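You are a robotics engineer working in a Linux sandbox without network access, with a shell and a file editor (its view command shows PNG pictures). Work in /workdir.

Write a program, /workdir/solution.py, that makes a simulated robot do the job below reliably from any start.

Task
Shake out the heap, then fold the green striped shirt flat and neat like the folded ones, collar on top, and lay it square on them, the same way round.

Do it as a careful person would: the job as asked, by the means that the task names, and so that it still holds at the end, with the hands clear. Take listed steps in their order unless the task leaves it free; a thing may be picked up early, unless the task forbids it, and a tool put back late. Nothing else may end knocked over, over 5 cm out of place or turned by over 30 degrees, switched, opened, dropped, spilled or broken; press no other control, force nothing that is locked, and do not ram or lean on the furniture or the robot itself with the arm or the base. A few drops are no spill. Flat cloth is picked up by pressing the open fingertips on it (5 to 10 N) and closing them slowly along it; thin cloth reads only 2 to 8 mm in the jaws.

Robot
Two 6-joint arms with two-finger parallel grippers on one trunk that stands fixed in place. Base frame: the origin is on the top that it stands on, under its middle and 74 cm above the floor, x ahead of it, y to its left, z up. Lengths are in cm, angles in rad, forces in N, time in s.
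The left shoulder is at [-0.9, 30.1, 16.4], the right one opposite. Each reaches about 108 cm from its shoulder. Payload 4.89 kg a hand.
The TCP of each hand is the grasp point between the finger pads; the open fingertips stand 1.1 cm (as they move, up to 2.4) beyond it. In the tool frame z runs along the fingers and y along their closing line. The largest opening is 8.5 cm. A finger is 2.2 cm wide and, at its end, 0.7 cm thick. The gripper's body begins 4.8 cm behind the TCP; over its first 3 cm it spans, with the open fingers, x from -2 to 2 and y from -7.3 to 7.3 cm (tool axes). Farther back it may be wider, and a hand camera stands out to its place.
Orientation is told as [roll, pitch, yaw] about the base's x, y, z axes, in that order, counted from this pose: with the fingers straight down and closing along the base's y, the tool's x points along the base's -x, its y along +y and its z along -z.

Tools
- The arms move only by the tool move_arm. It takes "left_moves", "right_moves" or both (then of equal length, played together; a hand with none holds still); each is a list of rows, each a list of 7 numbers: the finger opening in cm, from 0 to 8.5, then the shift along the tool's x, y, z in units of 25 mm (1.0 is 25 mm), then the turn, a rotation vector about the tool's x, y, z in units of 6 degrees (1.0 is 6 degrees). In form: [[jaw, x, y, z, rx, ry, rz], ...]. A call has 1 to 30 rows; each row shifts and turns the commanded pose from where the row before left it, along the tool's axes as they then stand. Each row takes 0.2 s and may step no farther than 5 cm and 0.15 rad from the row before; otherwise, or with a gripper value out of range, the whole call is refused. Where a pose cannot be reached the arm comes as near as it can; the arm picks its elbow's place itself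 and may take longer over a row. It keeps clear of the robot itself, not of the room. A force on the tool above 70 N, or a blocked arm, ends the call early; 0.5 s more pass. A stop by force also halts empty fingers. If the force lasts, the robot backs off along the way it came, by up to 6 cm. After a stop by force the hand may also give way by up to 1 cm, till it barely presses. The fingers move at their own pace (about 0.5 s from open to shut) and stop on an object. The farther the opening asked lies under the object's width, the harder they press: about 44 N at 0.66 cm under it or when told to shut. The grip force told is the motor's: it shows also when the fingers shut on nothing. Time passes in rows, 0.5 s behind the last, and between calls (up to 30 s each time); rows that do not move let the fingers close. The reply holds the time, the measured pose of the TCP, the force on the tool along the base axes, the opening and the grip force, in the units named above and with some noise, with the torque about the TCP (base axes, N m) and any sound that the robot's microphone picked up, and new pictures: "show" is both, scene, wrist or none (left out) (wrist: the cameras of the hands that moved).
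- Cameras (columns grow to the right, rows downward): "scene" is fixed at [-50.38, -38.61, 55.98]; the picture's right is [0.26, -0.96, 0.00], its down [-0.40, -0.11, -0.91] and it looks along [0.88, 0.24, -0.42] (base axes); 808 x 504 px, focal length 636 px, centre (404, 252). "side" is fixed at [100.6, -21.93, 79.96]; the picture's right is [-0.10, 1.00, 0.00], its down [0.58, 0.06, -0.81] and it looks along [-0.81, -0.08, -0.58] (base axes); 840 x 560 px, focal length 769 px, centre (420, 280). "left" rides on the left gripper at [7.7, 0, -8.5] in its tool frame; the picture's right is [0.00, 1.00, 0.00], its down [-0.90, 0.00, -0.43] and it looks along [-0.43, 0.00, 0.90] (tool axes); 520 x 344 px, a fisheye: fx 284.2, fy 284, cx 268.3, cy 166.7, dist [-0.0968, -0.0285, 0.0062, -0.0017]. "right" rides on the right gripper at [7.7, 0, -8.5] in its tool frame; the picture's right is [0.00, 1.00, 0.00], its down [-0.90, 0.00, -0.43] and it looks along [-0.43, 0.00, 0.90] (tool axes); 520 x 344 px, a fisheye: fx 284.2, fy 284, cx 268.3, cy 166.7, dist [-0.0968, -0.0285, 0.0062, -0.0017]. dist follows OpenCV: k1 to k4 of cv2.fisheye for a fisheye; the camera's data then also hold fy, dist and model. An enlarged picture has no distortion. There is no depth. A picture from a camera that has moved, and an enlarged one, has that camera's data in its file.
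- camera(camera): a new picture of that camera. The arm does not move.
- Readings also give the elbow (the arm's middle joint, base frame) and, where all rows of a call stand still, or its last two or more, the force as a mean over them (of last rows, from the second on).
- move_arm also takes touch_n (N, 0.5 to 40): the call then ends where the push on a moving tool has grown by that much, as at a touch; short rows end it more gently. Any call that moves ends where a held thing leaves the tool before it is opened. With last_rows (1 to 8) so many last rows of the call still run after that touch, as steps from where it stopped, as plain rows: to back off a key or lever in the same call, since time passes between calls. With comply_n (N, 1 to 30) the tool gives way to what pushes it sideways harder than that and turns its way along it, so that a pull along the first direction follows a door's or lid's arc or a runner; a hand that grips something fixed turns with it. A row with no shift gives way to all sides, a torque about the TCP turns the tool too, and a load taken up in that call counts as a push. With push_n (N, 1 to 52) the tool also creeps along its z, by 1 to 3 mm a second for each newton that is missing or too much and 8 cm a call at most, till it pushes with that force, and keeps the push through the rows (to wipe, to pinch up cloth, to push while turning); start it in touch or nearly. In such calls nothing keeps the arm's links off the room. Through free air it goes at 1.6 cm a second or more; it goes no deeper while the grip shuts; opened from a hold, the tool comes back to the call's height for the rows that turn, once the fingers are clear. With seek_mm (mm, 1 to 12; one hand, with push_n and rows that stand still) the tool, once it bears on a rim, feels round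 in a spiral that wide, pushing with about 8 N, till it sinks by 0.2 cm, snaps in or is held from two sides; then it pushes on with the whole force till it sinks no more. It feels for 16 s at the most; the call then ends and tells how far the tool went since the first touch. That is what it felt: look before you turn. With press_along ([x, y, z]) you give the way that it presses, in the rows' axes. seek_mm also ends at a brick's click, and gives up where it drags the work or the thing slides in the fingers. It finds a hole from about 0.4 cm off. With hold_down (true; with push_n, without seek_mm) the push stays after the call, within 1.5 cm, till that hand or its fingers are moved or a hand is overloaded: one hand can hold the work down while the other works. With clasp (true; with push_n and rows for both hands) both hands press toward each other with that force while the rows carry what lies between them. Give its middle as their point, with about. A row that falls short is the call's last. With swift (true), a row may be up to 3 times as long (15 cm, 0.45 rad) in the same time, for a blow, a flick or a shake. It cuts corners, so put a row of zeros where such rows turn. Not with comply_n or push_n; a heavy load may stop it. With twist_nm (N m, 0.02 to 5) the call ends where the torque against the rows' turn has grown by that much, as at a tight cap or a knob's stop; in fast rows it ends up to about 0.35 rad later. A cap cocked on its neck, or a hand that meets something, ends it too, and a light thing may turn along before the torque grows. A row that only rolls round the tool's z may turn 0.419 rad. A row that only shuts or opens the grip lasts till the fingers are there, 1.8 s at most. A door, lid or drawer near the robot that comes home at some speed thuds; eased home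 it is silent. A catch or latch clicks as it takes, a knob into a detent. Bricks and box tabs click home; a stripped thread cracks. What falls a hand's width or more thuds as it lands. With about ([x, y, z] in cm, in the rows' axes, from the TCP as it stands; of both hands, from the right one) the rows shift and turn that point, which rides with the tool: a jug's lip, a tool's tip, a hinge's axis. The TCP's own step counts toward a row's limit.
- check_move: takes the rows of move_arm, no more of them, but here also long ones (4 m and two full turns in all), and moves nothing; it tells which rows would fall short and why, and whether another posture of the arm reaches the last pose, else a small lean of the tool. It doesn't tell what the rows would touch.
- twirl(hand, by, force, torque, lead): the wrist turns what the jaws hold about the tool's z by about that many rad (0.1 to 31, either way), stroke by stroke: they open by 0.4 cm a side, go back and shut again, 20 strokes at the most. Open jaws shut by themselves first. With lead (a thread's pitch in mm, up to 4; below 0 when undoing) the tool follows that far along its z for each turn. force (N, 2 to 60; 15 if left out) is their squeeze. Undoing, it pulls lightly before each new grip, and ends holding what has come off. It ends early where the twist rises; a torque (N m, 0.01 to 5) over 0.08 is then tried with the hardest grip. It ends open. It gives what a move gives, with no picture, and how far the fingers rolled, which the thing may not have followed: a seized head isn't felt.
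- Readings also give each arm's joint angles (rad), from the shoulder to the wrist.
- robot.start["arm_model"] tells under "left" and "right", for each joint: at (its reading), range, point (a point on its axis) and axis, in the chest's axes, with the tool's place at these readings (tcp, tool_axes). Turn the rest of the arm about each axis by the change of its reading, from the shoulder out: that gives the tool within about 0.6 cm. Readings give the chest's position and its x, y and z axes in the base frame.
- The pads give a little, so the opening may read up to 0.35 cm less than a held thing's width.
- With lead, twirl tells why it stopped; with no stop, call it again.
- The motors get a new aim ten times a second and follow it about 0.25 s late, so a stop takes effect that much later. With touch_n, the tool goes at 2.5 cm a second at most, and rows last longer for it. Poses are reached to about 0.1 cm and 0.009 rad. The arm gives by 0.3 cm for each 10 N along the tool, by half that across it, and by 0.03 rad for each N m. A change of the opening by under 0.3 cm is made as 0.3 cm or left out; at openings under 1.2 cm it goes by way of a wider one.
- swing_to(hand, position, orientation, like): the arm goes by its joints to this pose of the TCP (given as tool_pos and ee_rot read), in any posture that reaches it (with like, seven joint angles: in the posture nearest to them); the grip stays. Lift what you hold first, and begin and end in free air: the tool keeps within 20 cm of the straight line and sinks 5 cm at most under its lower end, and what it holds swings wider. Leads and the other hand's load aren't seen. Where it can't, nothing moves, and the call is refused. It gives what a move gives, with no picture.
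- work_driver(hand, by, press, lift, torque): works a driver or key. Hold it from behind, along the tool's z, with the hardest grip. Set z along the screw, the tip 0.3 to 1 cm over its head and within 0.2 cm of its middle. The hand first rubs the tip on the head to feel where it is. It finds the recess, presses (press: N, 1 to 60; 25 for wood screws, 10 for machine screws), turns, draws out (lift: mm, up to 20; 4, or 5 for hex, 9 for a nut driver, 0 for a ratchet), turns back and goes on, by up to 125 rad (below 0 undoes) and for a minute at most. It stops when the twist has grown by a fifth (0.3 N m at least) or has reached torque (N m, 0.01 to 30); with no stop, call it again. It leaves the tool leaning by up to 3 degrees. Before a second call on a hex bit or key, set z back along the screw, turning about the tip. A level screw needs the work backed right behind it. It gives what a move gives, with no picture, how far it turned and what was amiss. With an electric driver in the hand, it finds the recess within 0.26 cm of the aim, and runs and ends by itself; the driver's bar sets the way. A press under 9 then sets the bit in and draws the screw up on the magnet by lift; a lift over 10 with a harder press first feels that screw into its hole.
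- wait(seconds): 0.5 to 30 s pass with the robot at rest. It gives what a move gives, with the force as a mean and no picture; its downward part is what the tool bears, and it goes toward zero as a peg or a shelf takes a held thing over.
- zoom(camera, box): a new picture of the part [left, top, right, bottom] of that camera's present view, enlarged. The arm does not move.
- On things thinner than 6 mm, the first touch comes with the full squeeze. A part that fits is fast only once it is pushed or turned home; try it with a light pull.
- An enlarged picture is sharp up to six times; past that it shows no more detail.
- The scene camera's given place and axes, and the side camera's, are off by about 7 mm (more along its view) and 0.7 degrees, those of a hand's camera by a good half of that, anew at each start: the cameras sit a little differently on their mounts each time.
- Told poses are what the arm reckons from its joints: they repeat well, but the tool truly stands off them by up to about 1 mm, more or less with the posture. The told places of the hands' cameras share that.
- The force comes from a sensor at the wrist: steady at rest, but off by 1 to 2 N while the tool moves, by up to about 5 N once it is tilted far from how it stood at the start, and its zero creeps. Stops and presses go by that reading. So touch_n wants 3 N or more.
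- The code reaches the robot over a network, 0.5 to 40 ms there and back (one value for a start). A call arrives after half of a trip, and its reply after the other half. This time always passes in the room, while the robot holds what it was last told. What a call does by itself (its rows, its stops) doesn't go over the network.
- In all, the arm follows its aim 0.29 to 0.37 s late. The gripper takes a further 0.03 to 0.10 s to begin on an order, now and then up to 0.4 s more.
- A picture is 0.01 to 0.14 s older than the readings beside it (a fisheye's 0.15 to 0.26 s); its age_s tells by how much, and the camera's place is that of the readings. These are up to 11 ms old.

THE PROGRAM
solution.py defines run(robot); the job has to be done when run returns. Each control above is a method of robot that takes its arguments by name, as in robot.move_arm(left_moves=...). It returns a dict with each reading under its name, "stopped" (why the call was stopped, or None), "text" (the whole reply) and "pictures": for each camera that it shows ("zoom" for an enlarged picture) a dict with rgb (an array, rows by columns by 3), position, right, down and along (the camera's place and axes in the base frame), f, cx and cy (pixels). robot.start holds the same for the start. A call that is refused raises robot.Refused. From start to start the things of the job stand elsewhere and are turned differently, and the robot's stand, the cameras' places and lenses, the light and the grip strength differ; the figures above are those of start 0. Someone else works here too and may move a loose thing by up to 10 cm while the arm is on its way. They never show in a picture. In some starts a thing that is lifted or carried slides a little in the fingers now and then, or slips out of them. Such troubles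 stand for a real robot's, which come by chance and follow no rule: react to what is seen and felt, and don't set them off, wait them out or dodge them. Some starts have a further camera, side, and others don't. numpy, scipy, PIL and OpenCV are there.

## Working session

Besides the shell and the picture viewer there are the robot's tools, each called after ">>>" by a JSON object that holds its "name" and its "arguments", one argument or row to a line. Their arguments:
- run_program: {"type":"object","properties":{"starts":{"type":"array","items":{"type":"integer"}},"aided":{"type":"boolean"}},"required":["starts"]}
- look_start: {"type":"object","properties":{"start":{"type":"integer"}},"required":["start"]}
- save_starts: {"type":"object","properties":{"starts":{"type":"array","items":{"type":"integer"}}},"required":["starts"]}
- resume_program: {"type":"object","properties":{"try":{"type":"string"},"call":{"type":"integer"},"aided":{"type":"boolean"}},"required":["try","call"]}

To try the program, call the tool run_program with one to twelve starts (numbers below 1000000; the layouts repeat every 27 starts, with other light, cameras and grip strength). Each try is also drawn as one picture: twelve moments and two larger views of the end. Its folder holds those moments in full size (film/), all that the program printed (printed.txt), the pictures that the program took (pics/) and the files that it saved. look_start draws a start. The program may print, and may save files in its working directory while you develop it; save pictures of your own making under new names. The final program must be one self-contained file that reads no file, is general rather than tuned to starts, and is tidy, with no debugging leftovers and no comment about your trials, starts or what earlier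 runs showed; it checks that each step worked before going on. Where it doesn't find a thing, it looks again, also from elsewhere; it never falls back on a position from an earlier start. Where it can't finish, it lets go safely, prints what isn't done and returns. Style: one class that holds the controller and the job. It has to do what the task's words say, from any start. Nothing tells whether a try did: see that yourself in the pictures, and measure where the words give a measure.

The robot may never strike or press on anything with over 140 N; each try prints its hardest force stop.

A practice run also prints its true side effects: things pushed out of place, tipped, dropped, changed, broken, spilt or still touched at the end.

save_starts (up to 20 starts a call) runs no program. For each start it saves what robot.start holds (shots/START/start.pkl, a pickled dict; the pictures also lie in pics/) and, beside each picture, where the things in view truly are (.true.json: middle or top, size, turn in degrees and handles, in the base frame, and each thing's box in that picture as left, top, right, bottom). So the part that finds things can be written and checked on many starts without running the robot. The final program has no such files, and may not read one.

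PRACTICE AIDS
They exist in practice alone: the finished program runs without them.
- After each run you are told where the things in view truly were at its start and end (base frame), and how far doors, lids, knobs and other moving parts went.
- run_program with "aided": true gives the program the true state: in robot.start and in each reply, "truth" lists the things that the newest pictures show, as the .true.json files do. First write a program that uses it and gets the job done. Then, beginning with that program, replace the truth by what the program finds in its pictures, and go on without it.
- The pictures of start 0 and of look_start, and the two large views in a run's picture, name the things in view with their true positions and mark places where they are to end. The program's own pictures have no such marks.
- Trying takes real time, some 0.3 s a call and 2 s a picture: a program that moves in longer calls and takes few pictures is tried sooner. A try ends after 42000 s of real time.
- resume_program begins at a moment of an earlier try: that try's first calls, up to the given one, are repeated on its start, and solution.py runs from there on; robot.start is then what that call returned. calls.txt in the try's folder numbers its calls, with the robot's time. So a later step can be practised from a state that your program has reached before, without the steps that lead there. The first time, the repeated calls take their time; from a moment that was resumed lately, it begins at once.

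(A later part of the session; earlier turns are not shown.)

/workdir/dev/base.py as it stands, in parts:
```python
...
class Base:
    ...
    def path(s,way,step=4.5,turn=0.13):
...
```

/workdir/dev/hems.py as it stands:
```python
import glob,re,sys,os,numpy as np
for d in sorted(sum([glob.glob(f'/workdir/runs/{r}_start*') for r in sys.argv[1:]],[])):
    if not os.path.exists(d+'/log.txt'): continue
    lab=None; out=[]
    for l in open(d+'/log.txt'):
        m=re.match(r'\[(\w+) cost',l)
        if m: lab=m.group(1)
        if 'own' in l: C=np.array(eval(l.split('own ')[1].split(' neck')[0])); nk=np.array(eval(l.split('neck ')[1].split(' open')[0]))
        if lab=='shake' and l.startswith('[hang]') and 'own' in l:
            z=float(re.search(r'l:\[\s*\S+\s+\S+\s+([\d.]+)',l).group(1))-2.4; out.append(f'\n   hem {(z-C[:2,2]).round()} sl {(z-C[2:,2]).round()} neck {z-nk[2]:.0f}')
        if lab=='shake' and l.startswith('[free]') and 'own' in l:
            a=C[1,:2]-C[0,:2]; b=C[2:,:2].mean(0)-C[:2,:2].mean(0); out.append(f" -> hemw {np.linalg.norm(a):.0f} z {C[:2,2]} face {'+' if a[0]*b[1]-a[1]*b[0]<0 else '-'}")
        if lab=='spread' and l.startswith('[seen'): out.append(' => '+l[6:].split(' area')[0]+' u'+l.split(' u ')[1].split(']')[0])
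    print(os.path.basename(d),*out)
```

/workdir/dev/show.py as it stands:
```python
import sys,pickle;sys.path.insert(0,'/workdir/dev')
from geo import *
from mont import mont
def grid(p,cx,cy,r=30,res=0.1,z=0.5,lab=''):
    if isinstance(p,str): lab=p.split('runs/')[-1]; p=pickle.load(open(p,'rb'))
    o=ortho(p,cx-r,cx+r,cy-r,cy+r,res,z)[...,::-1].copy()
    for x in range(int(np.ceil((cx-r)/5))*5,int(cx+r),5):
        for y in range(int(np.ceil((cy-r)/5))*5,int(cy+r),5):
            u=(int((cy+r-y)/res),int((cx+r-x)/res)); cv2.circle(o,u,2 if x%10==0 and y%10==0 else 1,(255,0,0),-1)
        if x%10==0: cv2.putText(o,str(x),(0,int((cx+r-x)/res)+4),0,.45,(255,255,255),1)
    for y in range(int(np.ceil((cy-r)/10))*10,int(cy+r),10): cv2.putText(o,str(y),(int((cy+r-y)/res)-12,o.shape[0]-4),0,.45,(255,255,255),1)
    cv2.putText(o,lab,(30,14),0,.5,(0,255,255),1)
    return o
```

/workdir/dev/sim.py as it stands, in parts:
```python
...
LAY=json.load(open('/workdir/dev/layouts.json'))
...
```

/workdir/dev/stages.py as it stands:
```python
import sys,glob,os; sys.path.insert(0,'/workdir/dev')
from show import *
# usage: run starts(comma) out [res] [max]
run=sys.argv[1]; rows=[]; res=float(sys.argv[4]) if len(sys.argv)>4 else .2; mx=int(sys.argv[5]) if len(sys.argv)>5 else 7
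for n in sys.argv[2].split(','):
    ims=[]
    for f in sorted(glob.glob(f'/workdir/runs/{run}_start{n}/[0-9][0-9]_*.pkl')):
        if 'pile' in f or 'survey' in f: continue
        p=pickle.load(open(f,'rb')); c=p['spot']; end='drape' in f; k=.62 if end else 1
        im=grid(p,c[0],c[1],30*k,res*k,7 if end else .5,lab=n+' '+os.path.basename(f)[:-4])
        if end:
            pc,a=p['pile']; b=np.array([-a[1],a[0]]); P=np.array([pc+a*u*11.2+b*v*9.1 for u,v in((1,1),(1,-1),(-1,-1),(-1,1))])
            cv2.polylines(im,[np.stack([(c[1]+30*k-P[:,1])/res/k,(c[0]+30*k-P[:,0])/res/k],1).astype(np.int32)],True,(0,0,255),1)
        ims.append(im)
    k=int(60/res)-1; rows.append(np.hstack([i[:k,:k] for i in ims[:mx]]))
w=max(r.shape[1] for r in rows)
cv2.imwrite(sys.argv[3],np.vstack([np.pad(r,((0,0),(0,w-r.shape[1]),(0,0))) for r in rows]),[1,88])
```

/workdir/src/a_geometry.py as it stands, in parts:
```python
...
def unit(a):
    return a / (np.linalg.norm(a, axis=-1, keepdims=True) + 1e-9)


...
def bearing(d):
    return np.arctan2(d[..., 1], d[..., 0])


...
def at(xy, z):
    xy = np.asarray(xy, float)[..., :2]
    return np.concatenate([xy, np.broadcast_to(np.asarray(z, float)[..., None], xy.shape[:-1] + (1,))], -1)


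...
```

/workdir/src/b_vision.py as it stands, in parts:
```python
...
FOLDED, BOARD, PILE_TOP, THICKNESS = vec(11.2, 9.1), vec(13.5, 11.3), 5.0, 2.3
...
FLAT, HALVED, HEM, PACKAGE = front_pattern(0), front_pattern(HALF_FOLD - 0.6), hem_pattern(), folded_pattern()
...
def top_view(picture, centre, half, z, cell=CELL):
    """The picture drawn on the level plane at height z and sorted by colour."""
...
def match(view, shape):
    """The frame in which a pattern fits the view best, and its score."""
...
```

```bash
cd /workdir; cat > dev/calib.py <<'EOF'
import sys; runs=sys.argv[1:]; __name__='x'
exec(open('/workdir/dev/sim.py').read())
import glob,re
np.set_printoptions(suppress=True,precision=2,linewidth=200)
def one(d):
    out=[]
    n=int(d.split('start')[1]); al=sorted(glob.glob(d+'/[0-9][0-9]_*.pkl'))
    if not al: return out
    pile=pickle.load(open(al[0],'rb'))['pile']
    for f in sorted(glob.glob(d+'/pics/*_left.png')+glob.glob(d+'/pics/*_right.png'))[2:]:
        p=json.load(open(f[:-3]+'json')); p['rgb']=cv2.imread(f)[...,::-1].copy()
        fr,sc=match(top_view(p,pile[0],22,PILE_TOP),PACKAGE)
        out.append((os.path.basename(f),{k:v for k,v in p.items() if k!='rgb'},fr,sc))
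    return d,out
import multiprocessing as mp; cv2.setNumThreads(1)
R=dict(filter(None,map(one,sorted(sum([glob.glob(f'/workdir/runs/{r}_start*') for r in runs],[])))))
pickle.dump(R,open('/tmp/calib.pkl','wb'))
EOF
time python dev/calib.py 017 018 019 022
cat > dev/calib2.py <<'EOF'
import sys; __name__='x'
exec(open('/workdir/dev/sim.py').read())
np.set_printoptions(suppress=True,precision=2,linewidth=200)
R=pickle.load(open('/tmp/calib.pkl','rb'))
for d,obs in R.items():
    n=int(d.split('start')[1]); tp=LAY[str(n%27)]['pile']
    print(os.path.basename(d),tp)
    for name,p,fr,sc in obs:
        if sc>.8:
            e=fr[0]-tp[0] if tp else fr[0]; r=np.array(p['right'][:2]); dn=np.array(p['down'][:2]); ray=unit(at(fr[0],5)-p['position'])
            print('   ',name,'%.2f'%sc,'err',e,'cam(right,down)',np.array([e@unit(r),e@unit(dn)]),'az %.0f'%np.degrees(bearing(r)),'ray',np.array([ray@p['right'],ray@p['down']]),'z',p['position'][2],'yaw %.1f'%np.degrees(bearing(fr[1])))
EOF
python dev/calib2.py | head -150
```

```text
017_start10 [[24.6, 13.2], 122.0]
    002_left.png 0.95 err [-0.08 -0.26] cam(right,down) [-0.26 -0.09] az 90 ray [-0.15 -0.21] z 62.95 yaw -146.6
    003_right.png 0.92 err [ 0.47 -1.34] cam(right,down) [-1.34  0.48] az 90 ray [ 0.5  -0.18] z 62.97 yaw -146.5
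    006_right.png 0.90 err [ 1.04 -1.66] cam(right,down) [-1.65  1.04] az 90 ray [ 0.54 -0.42] z 58.01 yaw -147.0
    091_right.png 0.89 err [ 1.01 -0.32] cam(right,down) [-0.72 -0.78] az -150 ray [0.15 0.54] z 58.12 yaw -144.3
    108_left.png 0.83 err [ 1.96 -0.14] cam(right,down) [1.96 0.13] az -0 ray [ 0.05 -0.19] z 47.94 yaw -155.8
017_start14 None
    002_left.png 0.93 err [17.89 14.22] cam(right,down) [14.19 17.91] az 90 ray [-0.12 -0.31] z 62.91 yaw -152.2
    003_right.png 0.93 err [17.85 13.69] cam(right,down) [13.65 17.88] az 90 ray [ 0.51 -0.27] z 63.03 yaw -152.3
    006_right.png 0.93 err [18.  13.9] cam(right,down) [ 3.05 22.54] az 120 ray [ 0.55 -0.25] z 58.13 yaw -151.6
    044_right.png 0.93 err [17.39 13.81] cam(right,down) [  8.12 -20.66] az -30 ray [-0.59 -0.33] z 58.17 yaw -151.4
    060_right.png 0.92 err [17.64 13.73] cam(right,down) [  8.35 -20.73] az -30 ray [-0.6  -0.32] z 58.06 yaw -152.2
    075_right.png 0.93 err [17.39 13.81] cam(right,down) [  8.07 -20.68] az -30 ray [-0.59 -0.33] z 58.08 yaw -151.4
    079_left.png 0.93 err [17.74 14.21] cam(right,down) [14.18 17.77] az 90 ray [-0.   -0.19] z 47.99 yaw -152.2
    097_left.png 0.84 err [17.22 15.44] cam(right,down) [ 17.3  -15.34] az 0 ray [-0.01 -0.22] z 48.03 yaw -157.4
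017_start15 [[25.0, 5.3], 130.0]
    002_left.png 0.93 err [ 0.28 -0.24] cam(right,down) [-0.24  0.28] az 90 ray [-0.27 -0.19] z 62.92 yaw -140.7
    003_right.png 0.91 err [ 0.48 -1.3 ] cam(right,down) [-1.3   0.48] az 90 ray [ 0.4  -0.18] z 63.07 yaw -140.0
    026_right.png 0.88 err [ 0.97 -1.72] cam(right,down) [-1.98 -0.02] az 120 ray [ 0.61 -0.01] z 57.99 yaw -138.4
    088_right.png 0.90 err [1.23 0.34] cam(right,down) [-1.24 -0.31] az -150 ray [0.18 0.43] z 58.1 yaw -138.8
017_start16 [[21.6, 8.5], 135.0]
    002_left.png 0.93 err [-0.01  0.04] cam(right,down) [ 0.04 -0.01] az 90 ray [-0.22 -0.25] z 62.96 yaw -135.3
    003_right.png 0.94 err [-0.33  0.53] cam(right,down) [ 0.53 -0.33] az 90 ray [ 0.46 -0.24] z 63.05 yaw -133.9
    024_right.png 0.93 err [-0.51 -0.04] cam(right,down) [ 0.22 -0.46] az 120 ray [ 0.66 -0.04] z 58.13 yaw -133.2
    041_right.png 0.92 err [ 0.76 -0.65] cam(right,down) [ 0.18 -0.98] az -120 ray [-0.14  0.4 ] z 58.09 yaw -134.3
    056_right.png 0.91 err [ 0.75 -0.72] cam(right,down) [ 0.25 -1.01] az -120 ray [-0.14  0.39] z 58.19 yaw -134.2
    072_right.png 0.92 err [ 0.74 -0.69] cam(right,down) [ 0.23 -0.98] az -120 ray [-0.14  0.39] z 58.04 yaw -134.0
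    087_right.png 0.92 err [ 0.69 -0.58] cam(right,down) [ 0.15 -0.89] az -120 ray [-0.14  0.39] z 57.98 yaw -134.0
017_start25 [[16.6, 13.6], 140.0]
    002_left.png 0.93 err [ 0.12 -0.12] cam(right,down) [-0.12  0.12] az 90 ray [-0.14 -0.33] z 62.91 yaw -130.0
    003_right.png 0.92 err [-0.26 -0.02] cam(right,down) [-0.02 -0.26] az 90 ray [ 0.5  -0.29] z 63.0 yaw -128.9
    042_right.png 0.92 err [ 0.34 -0.6 ] cam(right,down) [ 0.35 -0.59] az -120 ray [-0.11  0.41] z 58.14 yaw -129.3
    058_right.png 0.92 err [ 0.42 -0.64] cam(right,down) [ 0.34 -0.68] az -120 ray [-0.14  0.41] z 58.02 yaw -129.6
    073_right.png 0.92 err [ 0.31 -0.58] cam(right,down) [ 0.35 -0.56] az -120 ray [-0.13  0.4 ] z 57.99 yaw -129.4
    077_left.png 0.93 err [-0.06 -0.22] cam(right,down) [-0.22  0.06] az 60 ray [-0.   -0.19] z 47.89 yaw -129.7
    095_left.png 0.83 err [-1.66 -0.48] cam(right,down) [-1.25 -1.19] az 60 ray [-0.02 -0.21] z 47.92 yaw -126.5
017_start4 None
    002_left.png 0.93 err [19.28 20.19] cam(right,down) [20.25 19.21] az 90 ray [-0.03 -0.29] z 62.92 yaw -117.3
    003_right.png 0.91 err [19.42 19.2 ] cam(right,down) [19.25 19.37] az 90 ray [ 0.56 -0.24] z 63.0 yaw -117.1
    006_right.png 0.89 err [19.72 19.45] cam(right,down) [19.32 19.86] az 90 ray [ 0.44 -0.46] z 58.03 yaw -117.2
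    055_left.png 0.93 err [19.28 20.12] cam(right,down) [  6.7  -27.04] az -30 ray [-0.46 -0.4 ] z 58.03 yaw -116.3
018_start10 [[24.6, 13.2], 122.0]
    002_left.png 0.95 err [-0.08 -0.26] cam(right,down) [-0.26 -0.09] az 90 ray [-0.15 -0.21] z 62.95 yaw -146.6
    003_right.png 0.92 err [ 0.47 -1.34] cam(right,down) [-1.34  0.48] az 90 ray [ 0.5  -0.18] z 62.97 yaw -146.5
    006_right.png 0.90 err [ 1.03 -1.66] cam(right,down) [-1.66  1.03] az 90 ray [ 0.54 -0.42] z 58.05 yaw -146.9
    041_left.png 0.89 err [ 0.41 -0.67] cam(right,down) [ 0.37 -0.7 ] az -120 ray [-0.22  0.28] z 57.97 yaw -144.6
    061_left.png 0.95 err [-0.05 -0.03] cam(right,down) [-0.06 -0.03] az 60 ray [-0.   -0.19] z 47.88 yaw -147.5
    087_left.png 0.92 err [-0.42  0.36] cam(right,down) [-0.52  0.19] az -60 ray [-0.01 -0.18] z 57.92 yaw -147.5
018_start12 [[19.4, 18.8], 89.0]
    002_left.png 0.93 err [-0.29 -0.07] cam(right,down) [-0.07 -0.29] az 90 ray [-0.05 -0.29] z 62.97 yaw 177.8
    003_right.png 0.90 err [ 0.15 -1.3 ] cam(right,down) [-1.3   0.15] az 90 ray [ 0.55 -0.24] z 63.01 yaw 179.6
    045_right.png 0.92 err [ 0.7  -0.53] cam(right,down) [-0.33 -0.81] az -150 ray [-0.15  0.38] z 57.95 yaw 180.0
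    066_left.png 0.92 err [-0.17 -0.02] cam(right,down) [-0.16 -0.07] az 30 ray [ 0.   -0.19] z 47.99 yaw 178.5
    092_left.png 0.89 err [-0.95  0.45] cam(right,down) [-0.08 -1.05] az 60 ray [-0.   -0.21] z 47.88 yaw 177.7
018_start14 None
    002_left.png 0.93 err [17.88 14.25] cam(right,down) [14.31 17.83] az 90 ray [-0.13 -0.31] z 62.86 yaw -152.5
    003_right.png 0.93 err [17.8  13.71] cam(right,down) [13.67 17.84] az 90 ray [ 0.51 -0.27] z 63.07 yaw -152.4
    006_right.png 0.93 err [17.95 13.91] cam(right,down) [ 3.16 22.49] az 120 ray [ 0.56 -0.25] z 57.96 yaw -151.9
    045_right.png 0.93 err [17.37 14.08] cam(right,down) [ -3.45 -22.09] az -60 ray [-0.62 -0.08] z 58.07 yaw -151.6
    065_left.png 0.93 err [17.58 14.02] cam(right,down) [22.23 -3.39] az 30 ray [-0.01 -0.19] z 47.9 yaw -153.0
    091_left.png 0.90 err [17.8 14.9] cam(right,down) [ -3.97 -22.86] az -60 ray [-0.02 -0.2 ] z 47.88 yaw -154.3
018_start16 [[21.6, 8.5], 135.0]
    002_left.png 0.93 err [-0.11 -0.06] cam(right,down) [-0.06 -0.11] az 90 ray [-0.22 -0.25] z 62.94 yaw -135.1
    003_right.png 0.94 err [-0.31  0.56] cam(right,down) [ 0.56 -0.31] az 90 ray [ 0.46 -0.23] z 63.07 yaw -134.4
    024_right.png 0.93 err [-0.26  0.39] cam(right,down) [ 0.39 -0.26] az 90 ray [ 0.63 -0.37] z 58.1 yaw -133.4
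018_start19 [[22.4, 17.8], 66.0]
    002_left.png 0.89 err [-0.49  0.07] cam(right,down) [ 0.07 -0.49] az 90 ray [-0.07 -0.25] z 62.95 yaw 156.5
    003_right.png 0.89 err [-0.1 -1.1] cam(right,down) [-1.1 -0.1] az 90 ray [ 0.55 -0.2 ] z 63.04 yaw 157.3
    006_right.png 0.89 err [ 0.55 -0.82] cam(right,down) [-0.55 -0.82] az 180 ray [-0.1   0.46] z 58.14 yaw 157.8
018_start2 [[22.4, -19.5], -100.0]
    002_left.png 0.92 err [-0.78  0.21] cam(right,down) [ 0.21 -0.78] az 90 ray [-0.57 -0.21] z 62.87 yaw -8.2
    003_right.png 0.94 err [-0.38  0.33] cam(right,down) [ 0.33 -0.38] az 90 ray [ 0.05 -0.25] z 63.07 yaw -9.4
    082_right.png 0.91 err [0.02 0.02] cam(right,down) [-0.03 -0.01] az -120 ray [ 0.44 -0.19] z 58.1 yaw -9.4
019_start0 [[40.4, 11.9], 54.0]
    002_left.png 0.92 err [-0.26  0.16] cam(right,down) [ 0.16 -0.26] az 90 ray [-0.17  0.05] z 62.99 yaw 144.4
    003_right.png 0.94 err [0.44 0.45] cam(right,down) [0.44 0.44] az 90 ray [0.51 0.06] z 62.98 yaw 144.8
    006_right.png 0.94 err [-0.06  0.46] cam(right,down) [0.29 0.36] az 149 ray [-0.14  0.46] z 58.06 yaw 144.9
    043_right.png 0.83 err [-0.88  0.18] cam(right,down) [0.88 0.18] az -180 ray [-0.43  0.06] z 47.97 yaw 145.8
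    047_left.png 0.88 err [-0.31 -0.67] cam(right,down) [-0.43 -0.61] az 120 ray [0.14 0.31] z 58.21 yaw 145.3
    050_left.png 0.86 err [0.3  0.78] cam(right,down) [0.53 0.65] az 120 ray [-0.24 -0.48] z 58.04 yaw 142.8
019_start18 None
    006_left.png 0.93 err [-10.87  24.75] cam(right,down) [-21.76 -16.02] az -30 ray [-0.03 -0.22] z 58.12 yaw -114.5
    059_right.png 0.86 err [-10.45  24.08] cam(right,down) [-2.94 26.08] az -150 ray [0.24 0.53] z 58.1 yaw -113.1
    075_right.png 0.88 err [-10.45  23.92] cam(right,down) [-15.46  21.02] az -120 ray [-0.15  0.53] z 58.16 yaw -111.6
    079_left.png 0.93 err [-10.85  24.53] cam(right,down) [-21.6  -15.89] az -30 ray [-0.01 -0.18] z 47.93 yaw -114.5
    096_left.png 0.93 err [-10.43  26.24] cam(right,down) [-27.95  -4.05] az -60 ray [-0.03 -0.2 ] z 58.03 yaw -116.8
019_start19 [[22.4, 17.8], 66.0]
    002_left.png 0.90 err [-0.46  0.09] cam(right,down) [ 0.08 -0.46] az 90 ray [-0.07 -0.25] z 62.97 yaw 156.7
    003_right.png 0.88 err [-0.06 -1.24] cam(right,down) [-1.24 -0.07] az 90 ray [ 0.55 -0.21] z 63.05 yaw 157.3
    006_right.png 0.89 err [ 0.33 -0.86] cam(right,down) [-0.34 -0.86] az 180 ray [-0.1   0.46] z 58.17 yaw 158.4
    020_left.png 0.90 err [-0.47 -0.32] cam(right,down) [-0.04 -0.56] az 120 ray [0.55 0.05] z 47.87 yaw 157.4
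    039_right.png 0.91 err [ 0.5  -0.59] cam(right,down) [-0.5  -0.59] az 180 ray [-0.03  0.31] z 58.06 yaw 157.6
    058_right.png 0.88 err [ 0.53 -0.48] cam(right,down) [-0.21 -0.69] az -150 ray [-0.2   0.37] z 58.06 yaw 158.0
    076_left.png 0.88 err [-0.51  0.2 ] cam(right,down) [-0.34 -0.43] az 30 ray [-0.   -0.18] z 48.02 yaw 156.5
    092_left.png 0.88 err [-0.67  0.97] cam(right,down) [-1.17  0.09] az -60 ray [-0.02 -0.19] z 57.98 yaw 156.6
019_start2 [[22.4, -19.5], -100.0]
    002_left.png 0.92 err [-0.81  0.21] cam(right,down) [ 0.21 -0.81] az 90 ray [-0.57 -0.21] z 62.88 yaw -8.5
    003_right.png 0.93 err [-0.28  0.35] cam(right,down) [ 0.35 -0.28] az 90 ray [ 0.05 -0.25] z 63.05 yaw -8.8
    021_left.png 0.82 err [-0.65  0.79] cam(right,down) [ 0.37 -0.96] az 60 ray [-0.56  0.08] z 47.97 yaw -8.4
    059_right.png 0.93 err [0.25 0.55] cam(right,down) [ 0.6  -0.06] az 60 ray [-0.58 -0.17] z 58.07 yaw -8.9
    076_left.png 0.90 err [1.23 0.93] cam(right,down) [-0.93 -1.24] az -90 ray [0.42 0.01] z 58.05 yaw -9.6
    093_left.png 0.90 err [-0.68  0.52] cam(right,down) [ 0.11 -0.84] az 60 ray [-0.48 -0.22] z 57.95 yaw -9.6
    107_left.png 0.84 err [ 0.43 -0.31] cam(right,down) [-0.43 -0.31] az -180 ray [ 0.37 -0.5 ] z 57.98 yaw -9.6
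    111_right.png 0.90 err [-0.43  0.38] cam(right,down) [ 0.38 -0.43] az 90 ray [ 0.   -0.19] z 47.92 yaw -9.7
    120_right.png 0.93 err [ 0.06 -0.06] cam(right,down) [ 0.02 -0.09] az -120 ray [0.56 0.03] z 48.04 yaw -9.3
019_start5 [[19.3, 20.4], 105.0]
    002_left.png 0.93 err [ 0.32 -0.52] cam(right,down) [-0.52  0.31] az 90 ray [-0.03 -0.29] z 62.93 yaw -164.9
    003_right.png 0.93 err [0.02 0.04] cam(right,down) [0.04 0.02] az 90 ray [ 0.58 -0.24] z 63.02 yaw -164.1
    039_right.png 0.89 err [-0.69 -0.46] cam(right,down) [-0.06 -0.83] az 120 ray [0.52 0.07] z 58.2 yaw -165.1
    057_right.png 0.91 err [-0.04 -1.23] cam(right,down) [ 0.65 -1.05] az -150 ray [-0.14  0.39] z 58.06 yaw -164.2
    073_right.png 0.92 err [-0.27 -0.77] cam(right,down) [ 0.27 -0.77] az -180 ray [0.06 0.43] z 48.04 yaw -163.6
    077_left.png 0.92 err [ 0.06 -0.52] cam(right,down) [-0.43  0.31] az 60 ray [-0.   -0.19] z 47.89 yaw -164.3
    093_left.png 0.95 err [-0.14 -0.69] cam(right,down) [0.23 0.67] az -30 ray [ 0.   -0.18] z 58.02 yaw -164.3
019_start7 [[44.5, 9.6], 69.0]
    002_left.png 0.91 err [-0.26 -0.39] cam(right,down) [-0.39 -0.25] az 90 ray [-0.21  0.12] z 62.92 yaw 160.0
    003_right.png 0.85 err [-0.37 -1.12] cam(right,down) [-1.12 -0.37] az 90 ray [0.46 0.11] z 63.01 yaw 157.9
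    006_left.png 0.87 err [-0.98 -0.71] cam(right,down) [ 0.49 -1.1 ] az 150 ray [-0.23  0.45] z 47.83 yaw 160.8
022_start38 [[29.9, 28.1], 86.0]
    002_left.png 0.93 err [-0.41  0.36] cam(right,down) [ 0.36 -0.41] az 90 ray [ 0.11 -0.13] z 62.97 yaw 177.3
    003_right.png 0.89 err [-0.66 -1.34] cam(right,down) [-1.33 -0.66] az 90 ray [ 0.64 -0.1 ] z 63.04 yaw 178.2
    006_right.png 0.81 err [-0.56 -1.88] cam(right,down) [-1.36 -1.42] az 120 ray [0.53 0.21] z 58.01 yaw 178.2
    026_left.png 0.89 err [ 0.13 -0.58] cam(right,down) [0.57 0.18] az -60 ray [-0.4  -0.44] z 58.03 yaw 178.5
    060_left.png 0.83 err [-0.81 -0.07] cam(right,down) [ 0.34 -0.74] az 120 ray [0.47 0.1 ] z 57.99 yaw 178.5
    064_left.png 0.93 err [-0.39  0.58] cam(right,down) [ 0.58 -0.39] az 90 ray [ 0.01 -0.18] z 57.9 yaw 177.1
    092_right.png 0.90 err [-0.55 -1.36] cam(right,down) [-1.36 -0.55] az 90 ray [ 0.56 -0.11] z 48.03 yaw 177.9
    123_left.png 0.83 err [-0.27 -1.88] cam(right,down) [ 1.18 -1.49] az -150 ray [-0.21  0.33] z 57.93 yaw 180.0
022_start40 [[22.0, -19.0], -95.0]
    002_left.png 0.90 err [-0.22 -0.13] cam(right,down) [-0.13 -0.22] az 90 ray [-0.57 -0.21] z 62.91 yaw -4.4
    003_right.png 0.92 err [-0.32 -0.59] cam(right,down) [-0.59 -0.32] az 90 ray [ 0.04 -0.25] z 62.97 yaw -5.0
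    021_right.png 0.90 err [-0.5   0.56] cam(right,down) [ 0.23 -0.72] az 60 ray [-0.65 -0.1 ] z 48.01 yaw -3.1
    058_right.png 0.88 err [0.88 1.  ] cam(right,down) [-1.3  -0.26] az -120 ray [ 0.54 -0.2 ] z 58.09 yaw -4.9
    092_right.png 0.89 err [0.84 1.11] cam(right,down) [-1.38 -0.17] az -120 ray [ 0.54 -0.2 ] z 58.21 yaw -4.6
    128_right.png 0.89 err [0.87 1.11] cam(right,down) [-1.4 -0.2] az -120 ray [ 0.54 -0.2 ] z 57.97 yaw -4.7
    160_right.png 0.89 err [1.08 0.97] cam(right,down) [-1.38 -0.45] az -120 ray [ 0.54 -0.2 ] z 58.05 yaw -5.0
022_start47 None
    006_left.png 0.92 err [-9.76 23.78] cam(right,down) [ -9.84 -23.75] az -0 ray [-0.02 -0.21] z 58.16 yaw -113.1
    029_right.png 0.81 err [-8.66 21.97] cam(right,down) [-18.45 -14.75] az -30 ray [-0.62 -0.16] z 57.94 yaw -110.5
    067_left.png 0.92 err [-9.51 23.98] cam(right,down) [-20.22 -16.01] az -30 ray [ 0.   -0.19] z 58.01 yaw -113.1
    087_left.png 0.92 err [-9.65 24.37] cam(right,down) [-25.93  -3.85] az -60 ray [-0.01 -0.18] z 47.98 yaw -114.1
022_start51 None
    002_left.png 0.93 err [21.47 20.18] cam(right,down) [20.2  21.46] az 90 ray [-0.03 -0.26] z 62.95 yaw -161.3
    003_right.png 0.90 err [21.24 19.08] cam(right,down) [19.16 21.16] az 90 ray [ 0.57 -0.22] z 62.98 yaw -159.4
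    006_right.png 0.89 err [20.96 18.77] cam(right,down) [18.74 20.98] az 90 ray [ 0.63 -0.17] z 58.09 yaw -160.0
    021_left.png 0.89 err [21.97 19.15] cam(right,down) [ 5.45 28.62] az 120 ray [0.68 0.03] z 47.97 yaw -160.1
    040_right.png 0.83 err [21.33 18.55] cam(right,down) [ 5.52 27.73] az 120 ray [0.49 0.09] z 58.12 yaw -163.2
    056_right.png 0.90 err [23.01 18.81] cam(right,down) [-22.89  18.93] az 180 ray [0.1  0.38] z 58.04 yaw -161.0
    074_right.png 0.88 err [23.12 19.19] cam(right,down) [-29.6    5.17] az -150 ray [-0.23  0.29] z 58.04 yaw -160.3
    077_left.png 0.93 err [21.38 20.71] cam(right,down) [28.6   8.25] az 60 ray [ 0.01 -0.19] z 57.96 yaw -160.8
    088_right.png 0.90 err [22.94 18.8 ] cam(right,down) [-22.87  18.88] az 180 ray [0.04 0.35] z 57.95 yaw -160.5
    092_left.png 0.93 err [21.48 20.04] cam(right,down) [20.09 21.42] az 90 ray [ 0.02 -0.21] z 57.96 yaw -161.1
real	0m49.332s
user	0m48.350s
sys	0m0.242s
Exception ignored on flushing sys.stdout:
BrokenPipeError: [Errno 32] Broken pipe
```

```bash
cd /workdir; for d in runs/01[6-9]_* runs/022_*; do [ -f $d/log.txt ] && awk -v d=$(basename $d) '/^\[(drape|halve|spread|shake|drag) cost/{k=$1} /^\[shut/{s=$0; n=0; o=""; while (match(s,/w=[0-9.]+ g=[0-9]+/)) {o=o" "substr(s,RSTART,RLENGTH); s=substr(s,RSTART+RLENGTH)}; print k, d, $2, o} /^\[hang/{s=$0; o=""; while (match(s,/w=[0-9.]+ g=[0-9]+/)) {o=o" "substr(s,RSTART,RLENGTH); s=substr(s,RSTART+RLENGTH)}; print k, d, "   hang", o}' $d/log.txt; done | sort -s -k1,1 | grep -E "drape|halve"
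```

```text
[drape 018_start10 True]  w=0.63 g=7 w=0.63 g=16
[drape 018_start10    hang  w=0.59 g=4 w=0.63 g=15
[drape 018_start12 True]  w=0.68 g=12 w=0.65 g=17
[drape 018_start12    hang  w=0.68 g=11 w=0.61 g=16
[drape 018_start14 True]  w=0.8 g=11 w=0.76 g=13
[drape 018_start14    hang  w=0.76 g=11 w=0.72 g=10
[drape 019_start18 True]  w=0.63 g=25 w=0.6 g=19
[drape 019_start18    hang  w=0.57 g=39 w=0.51 g=39
[drape 019_start19 True]  w=0.77 g=13 w=0.68 g=16
[drape 019_start19    hang  w=0.73 g=12 w=0.64 g=15
[drape 019_start2 False]  w=0.68 g=20 w=0.4 g=35
[drape 019_start5 True]  w=0.65 g=27 w=0.87 g=6
[drape 019_start5    hang  w=0.65 g=26 w=0.53 g=42
[drape 022_start38 False]  w=0.53 g=10 w=0.65 g=24
[drape 022_start47 True]  w=0.65 g=33 w=0.59 g=31
[drape 022_start47    hang  w=0.56 g=29 w=0.56 g=28
[drape 022_start51 False]  w=0.64 g=21 w=0.48 g=35
[drape 022_start51 True]  w=0.72 g=22 w=0.64 g=27
[drape 022_start51    hang  w=0.67 g=22 w=0.61 g=26
[drape 022_start54 True]  w=0.67 g=31 w=0.6 g=34
[drape 022_start54    hang  w=0.6 g=28 w=0.55 g=34
[halve 018_start10 True]  w=0.35 g=16 w=0.35 g=16
[halve 018_start10    hang  w=0.35 g=15 w=0.35 g=16
[halve 018_start12 True]  w=0.36 g=39 w=0.36 g=38
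[halve 018_start12    hang  w=0.32 g=39 w=0.32 g=38
[halve 018_start14 True]  w=0.36 g=42 w=0.4 g=6
[halve 018_start14    hang  w=0.36 g=42 w=0.4 g=5
[halve 018_start16 True]  w=0.35 g=14 w=0.35 g=12
[halve 018_start16    hang  w=0.35 g=14 w=0.35 g=12
[halve 018_start16 True]  w=0.35 g=10 w=0.35 g=10
[halve 018_start16    hang  w=0.35 g=10 w=0.35 g=9
[halve 019_start18 True]  w=0.45 g=10 w=0.36 g=39
[halve 019_start18    hang  w=0.45 g=11 w=0.33 g=39
[halve 019_start19 True]  w=0.35 g=10 w=0.35 g=14
[halve 019_start19    hang  w=0.35 g=10 w=0.35 g=14
[halve 019_start2 True]  w=0.32 g=15 w=0.32 g=35
[halve 019_start2    hang  w=0.32 g=15 w=0.28 g=35
[halve 019_start5 True]  w=0.31 g=46 w=0.31 g=46
[halve 019_start5    hang  w=0.28 g=46 w=0.28 g=46
[halve 022_start38 True]  w=0.35 g=41 w=0.33 g=41
[halve 022_start38    hang  w=0.33 g=41 w=0.28 g=41
[halve 022_start47 True]  w=0.4 g=8 w=0.4 g=9
[halve 022_start47    hang  w=0.37 g=7 w=0.4 g=8
[halve 022_start51 True]  w=0.24 g=35 w=0.35 g=33
[halve 022_start51    hang  w=0.24 g=35 w=0.32 g=32
[halve 022_start54 True]  w=0.48 g=5 w=0.48 g=8
[halve 022_start54    hang  w=0.31 g=45 w=0.41 g=6
```

```bash
cd /workdir; python dev/hems.py 018 019 022; python dev/stages.py 022 61,40,38 /tmp/b.jpg .3 10
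```

```text
018_start10 
   hem [31. 26.] sl [ 0. -1.] neck 12  -> hemw 32 z [0.2 0.3] face -  => flat 0.92/0.76 u[ 0.2 42.9
018_start12 
   hem [32. 27.] sl [-1. -0.] neck 12  -> hemw 30 z [0.2 0.2] face -  => flat 0.89/0.77 u[ 0.4 42.6
018_start14 
   hem [27. 26.] sl [-1.  0.] neck 12  -> hemw 31 z [0.2 1. ] face -  => flat 0.93/0.80 u[ 0.1 42.9
018_start16 
   hem [27. 29.] sl [0. 1.] neck 12  -> hemw 31 z [0.2 0.5] face -  => flat 0.88/0.78 u[ 0.3 42.3 
   hem [29. 32.] sl [1. 1.] neck 10  -> hemw 32 z [0.3 0.5] face -  => flat 0.91/0.78 u[ 0.3 42.7
018_start19 
   hem [25. 28.] sl [-0.  2.] neck 13  -> hemw 31 z [0.2 0.3] face -
018_start2 
   hem [28. 29.] sl [-2.  9.] neck 12  -> hemw 32 z [0.2 0.3] face +
019_start0 
   hem [31. 27.] sl [-0.  1.] neck 12 
   hem [25.  9.] sl [17.  0.] neck 18
019_start18 
   hem [27. 28.] sl [-0.  0.] neck 12  -> hemw 31 z [0.2 0.6] face -  => flat 0.90/0.76 u[-0.1 42.8
019_start19 
   hem [31. 29.] sl [-0.  0.] neck 13  -> hemw 30 z [0.2 0.2] face -  => flat 0.89/0.77 u[ 0.7 42.4
019_start2 
   hem [32. 27.] sl [-0. -0.] neck 11  -> hemw 28 z [0.1 0.3] face +  => halved 0.70/0.77 u[ 4.9 42.1 
   hem [28. 32.] sl [-1.  2.] neck 14  -> hemw 30 z [0.6 0.2] face -  => flat 0.91/0.76 u[ 0.6 42.7 
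   hem [26. 30.] sl [0. 2.] neck 8  -> hemw 29 z [1.2 0.2] face -
019_start5 
   hem [28. 27.] sl [ 0. -0.] neck 12  -> hemw 31 z [0.  1.1] face -  => flat 0.89/0.79 u[ 0.6 42.3
019_start7 
   hem [27. 27.] sl [0. 3.] neck 13
022_start38 
   hem [31. 26.] sl [ 0. -0.] neck 13  -> hemw 29 z [0.2 0.2] face -  => flat 0.88/0.73 u[ 0.3 41.8 
   hem [25. 15.] sl [14.  2.] neck 10  -> hemw 26 z [0.2 0.2] face -  => flat 0.79/0.63 u[ 0.5 42.5 
   hem [26. 30.] sl [0. 4.] neck 13  -> hemw 30 z [1.1 0.2] face -  => flat 0.80/0.72 u[ 1.  42.4 
   hem [-3. 20.] sl [ 1. 29.] neck 20  -> hemw 24 z [0.2 0.2] face +
022_start40 
   hem [30. 30.] sl [-1.  0.] neck 14  -> hemw 29 z [0.5 0.2] face +  => halved 0.72/0.77 u[ 4.6 41.7 
   hem [32. 32.] sl [-0. -0.] neck 12  -> hemw 31 z [0.2 0.6] face +  => halved 0.70/0.75 u[ 3.4 41.  
   hem [33. 33.] sl [-1.  0.] neck 10  -> hemw 32 z [0.2 0.1] face +  => halved 0.65/0.76 u[ 5.1 41.2 
   hem [33. 34.] sl [-0. -1.] neck 13  -> hemw 31 z [0.2 0.1] face +  => halved 0.63/0.75 u[ 5.7 41.3 
   hem [27.  1.] sl [12. 28.] neck 4  -> hemw 18 z [0.2 1.8] face +
022_start47 
   hem [27. 27.] sl [-1.  0.] neck 12  -> hemw 32 z [0.2 0.6] face -  => flat 0.89/0.77 u[ 0.4 42.4
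022_start51 
   hem [27. 27.] sl [-0.  0.] neck 12  -> hemw 30 z [0.7 1. ] face -  => flat 0.91/0.78 u[ 0.5 42.9
022_start54 
   hem [31. 29.] sl [1. 1.] neck 12  -> hemw 30 z [1.2 0.5] face -  => flat 0.91/0.79 u[ 0.4 42.3
022_start61 
   hem [13. 12.] sl [36. -0.] neck 24  -> hemw 16 z [1.7 0.2] face - 
   hem [26.  1.] sl [22. 20.] neck 2  -> hemw 24 z [0.2 0.9] face - 
   hem [-0. 25.] sl [ 6. 14.] neck -1  -> hemw 23 z [0.7 1. ] face + 
   hem [-1. 23.] sl [39.  2.] neck 22  -> hemw 23 z [0.9 0.2] face +  => flat 0.74/0.62 u[ 1.4 42.4 
   hem [32. 28.] sl [1. 0.] neck 7  -> hemw 29 z [0.4 0.2] face +  => halved 0.69/0.76 u[ 1.6 40.9 
   hem [30. 31.] sl [0. 0.] neck 12  -> hemw 30 z [0.3 0.2] face +
```

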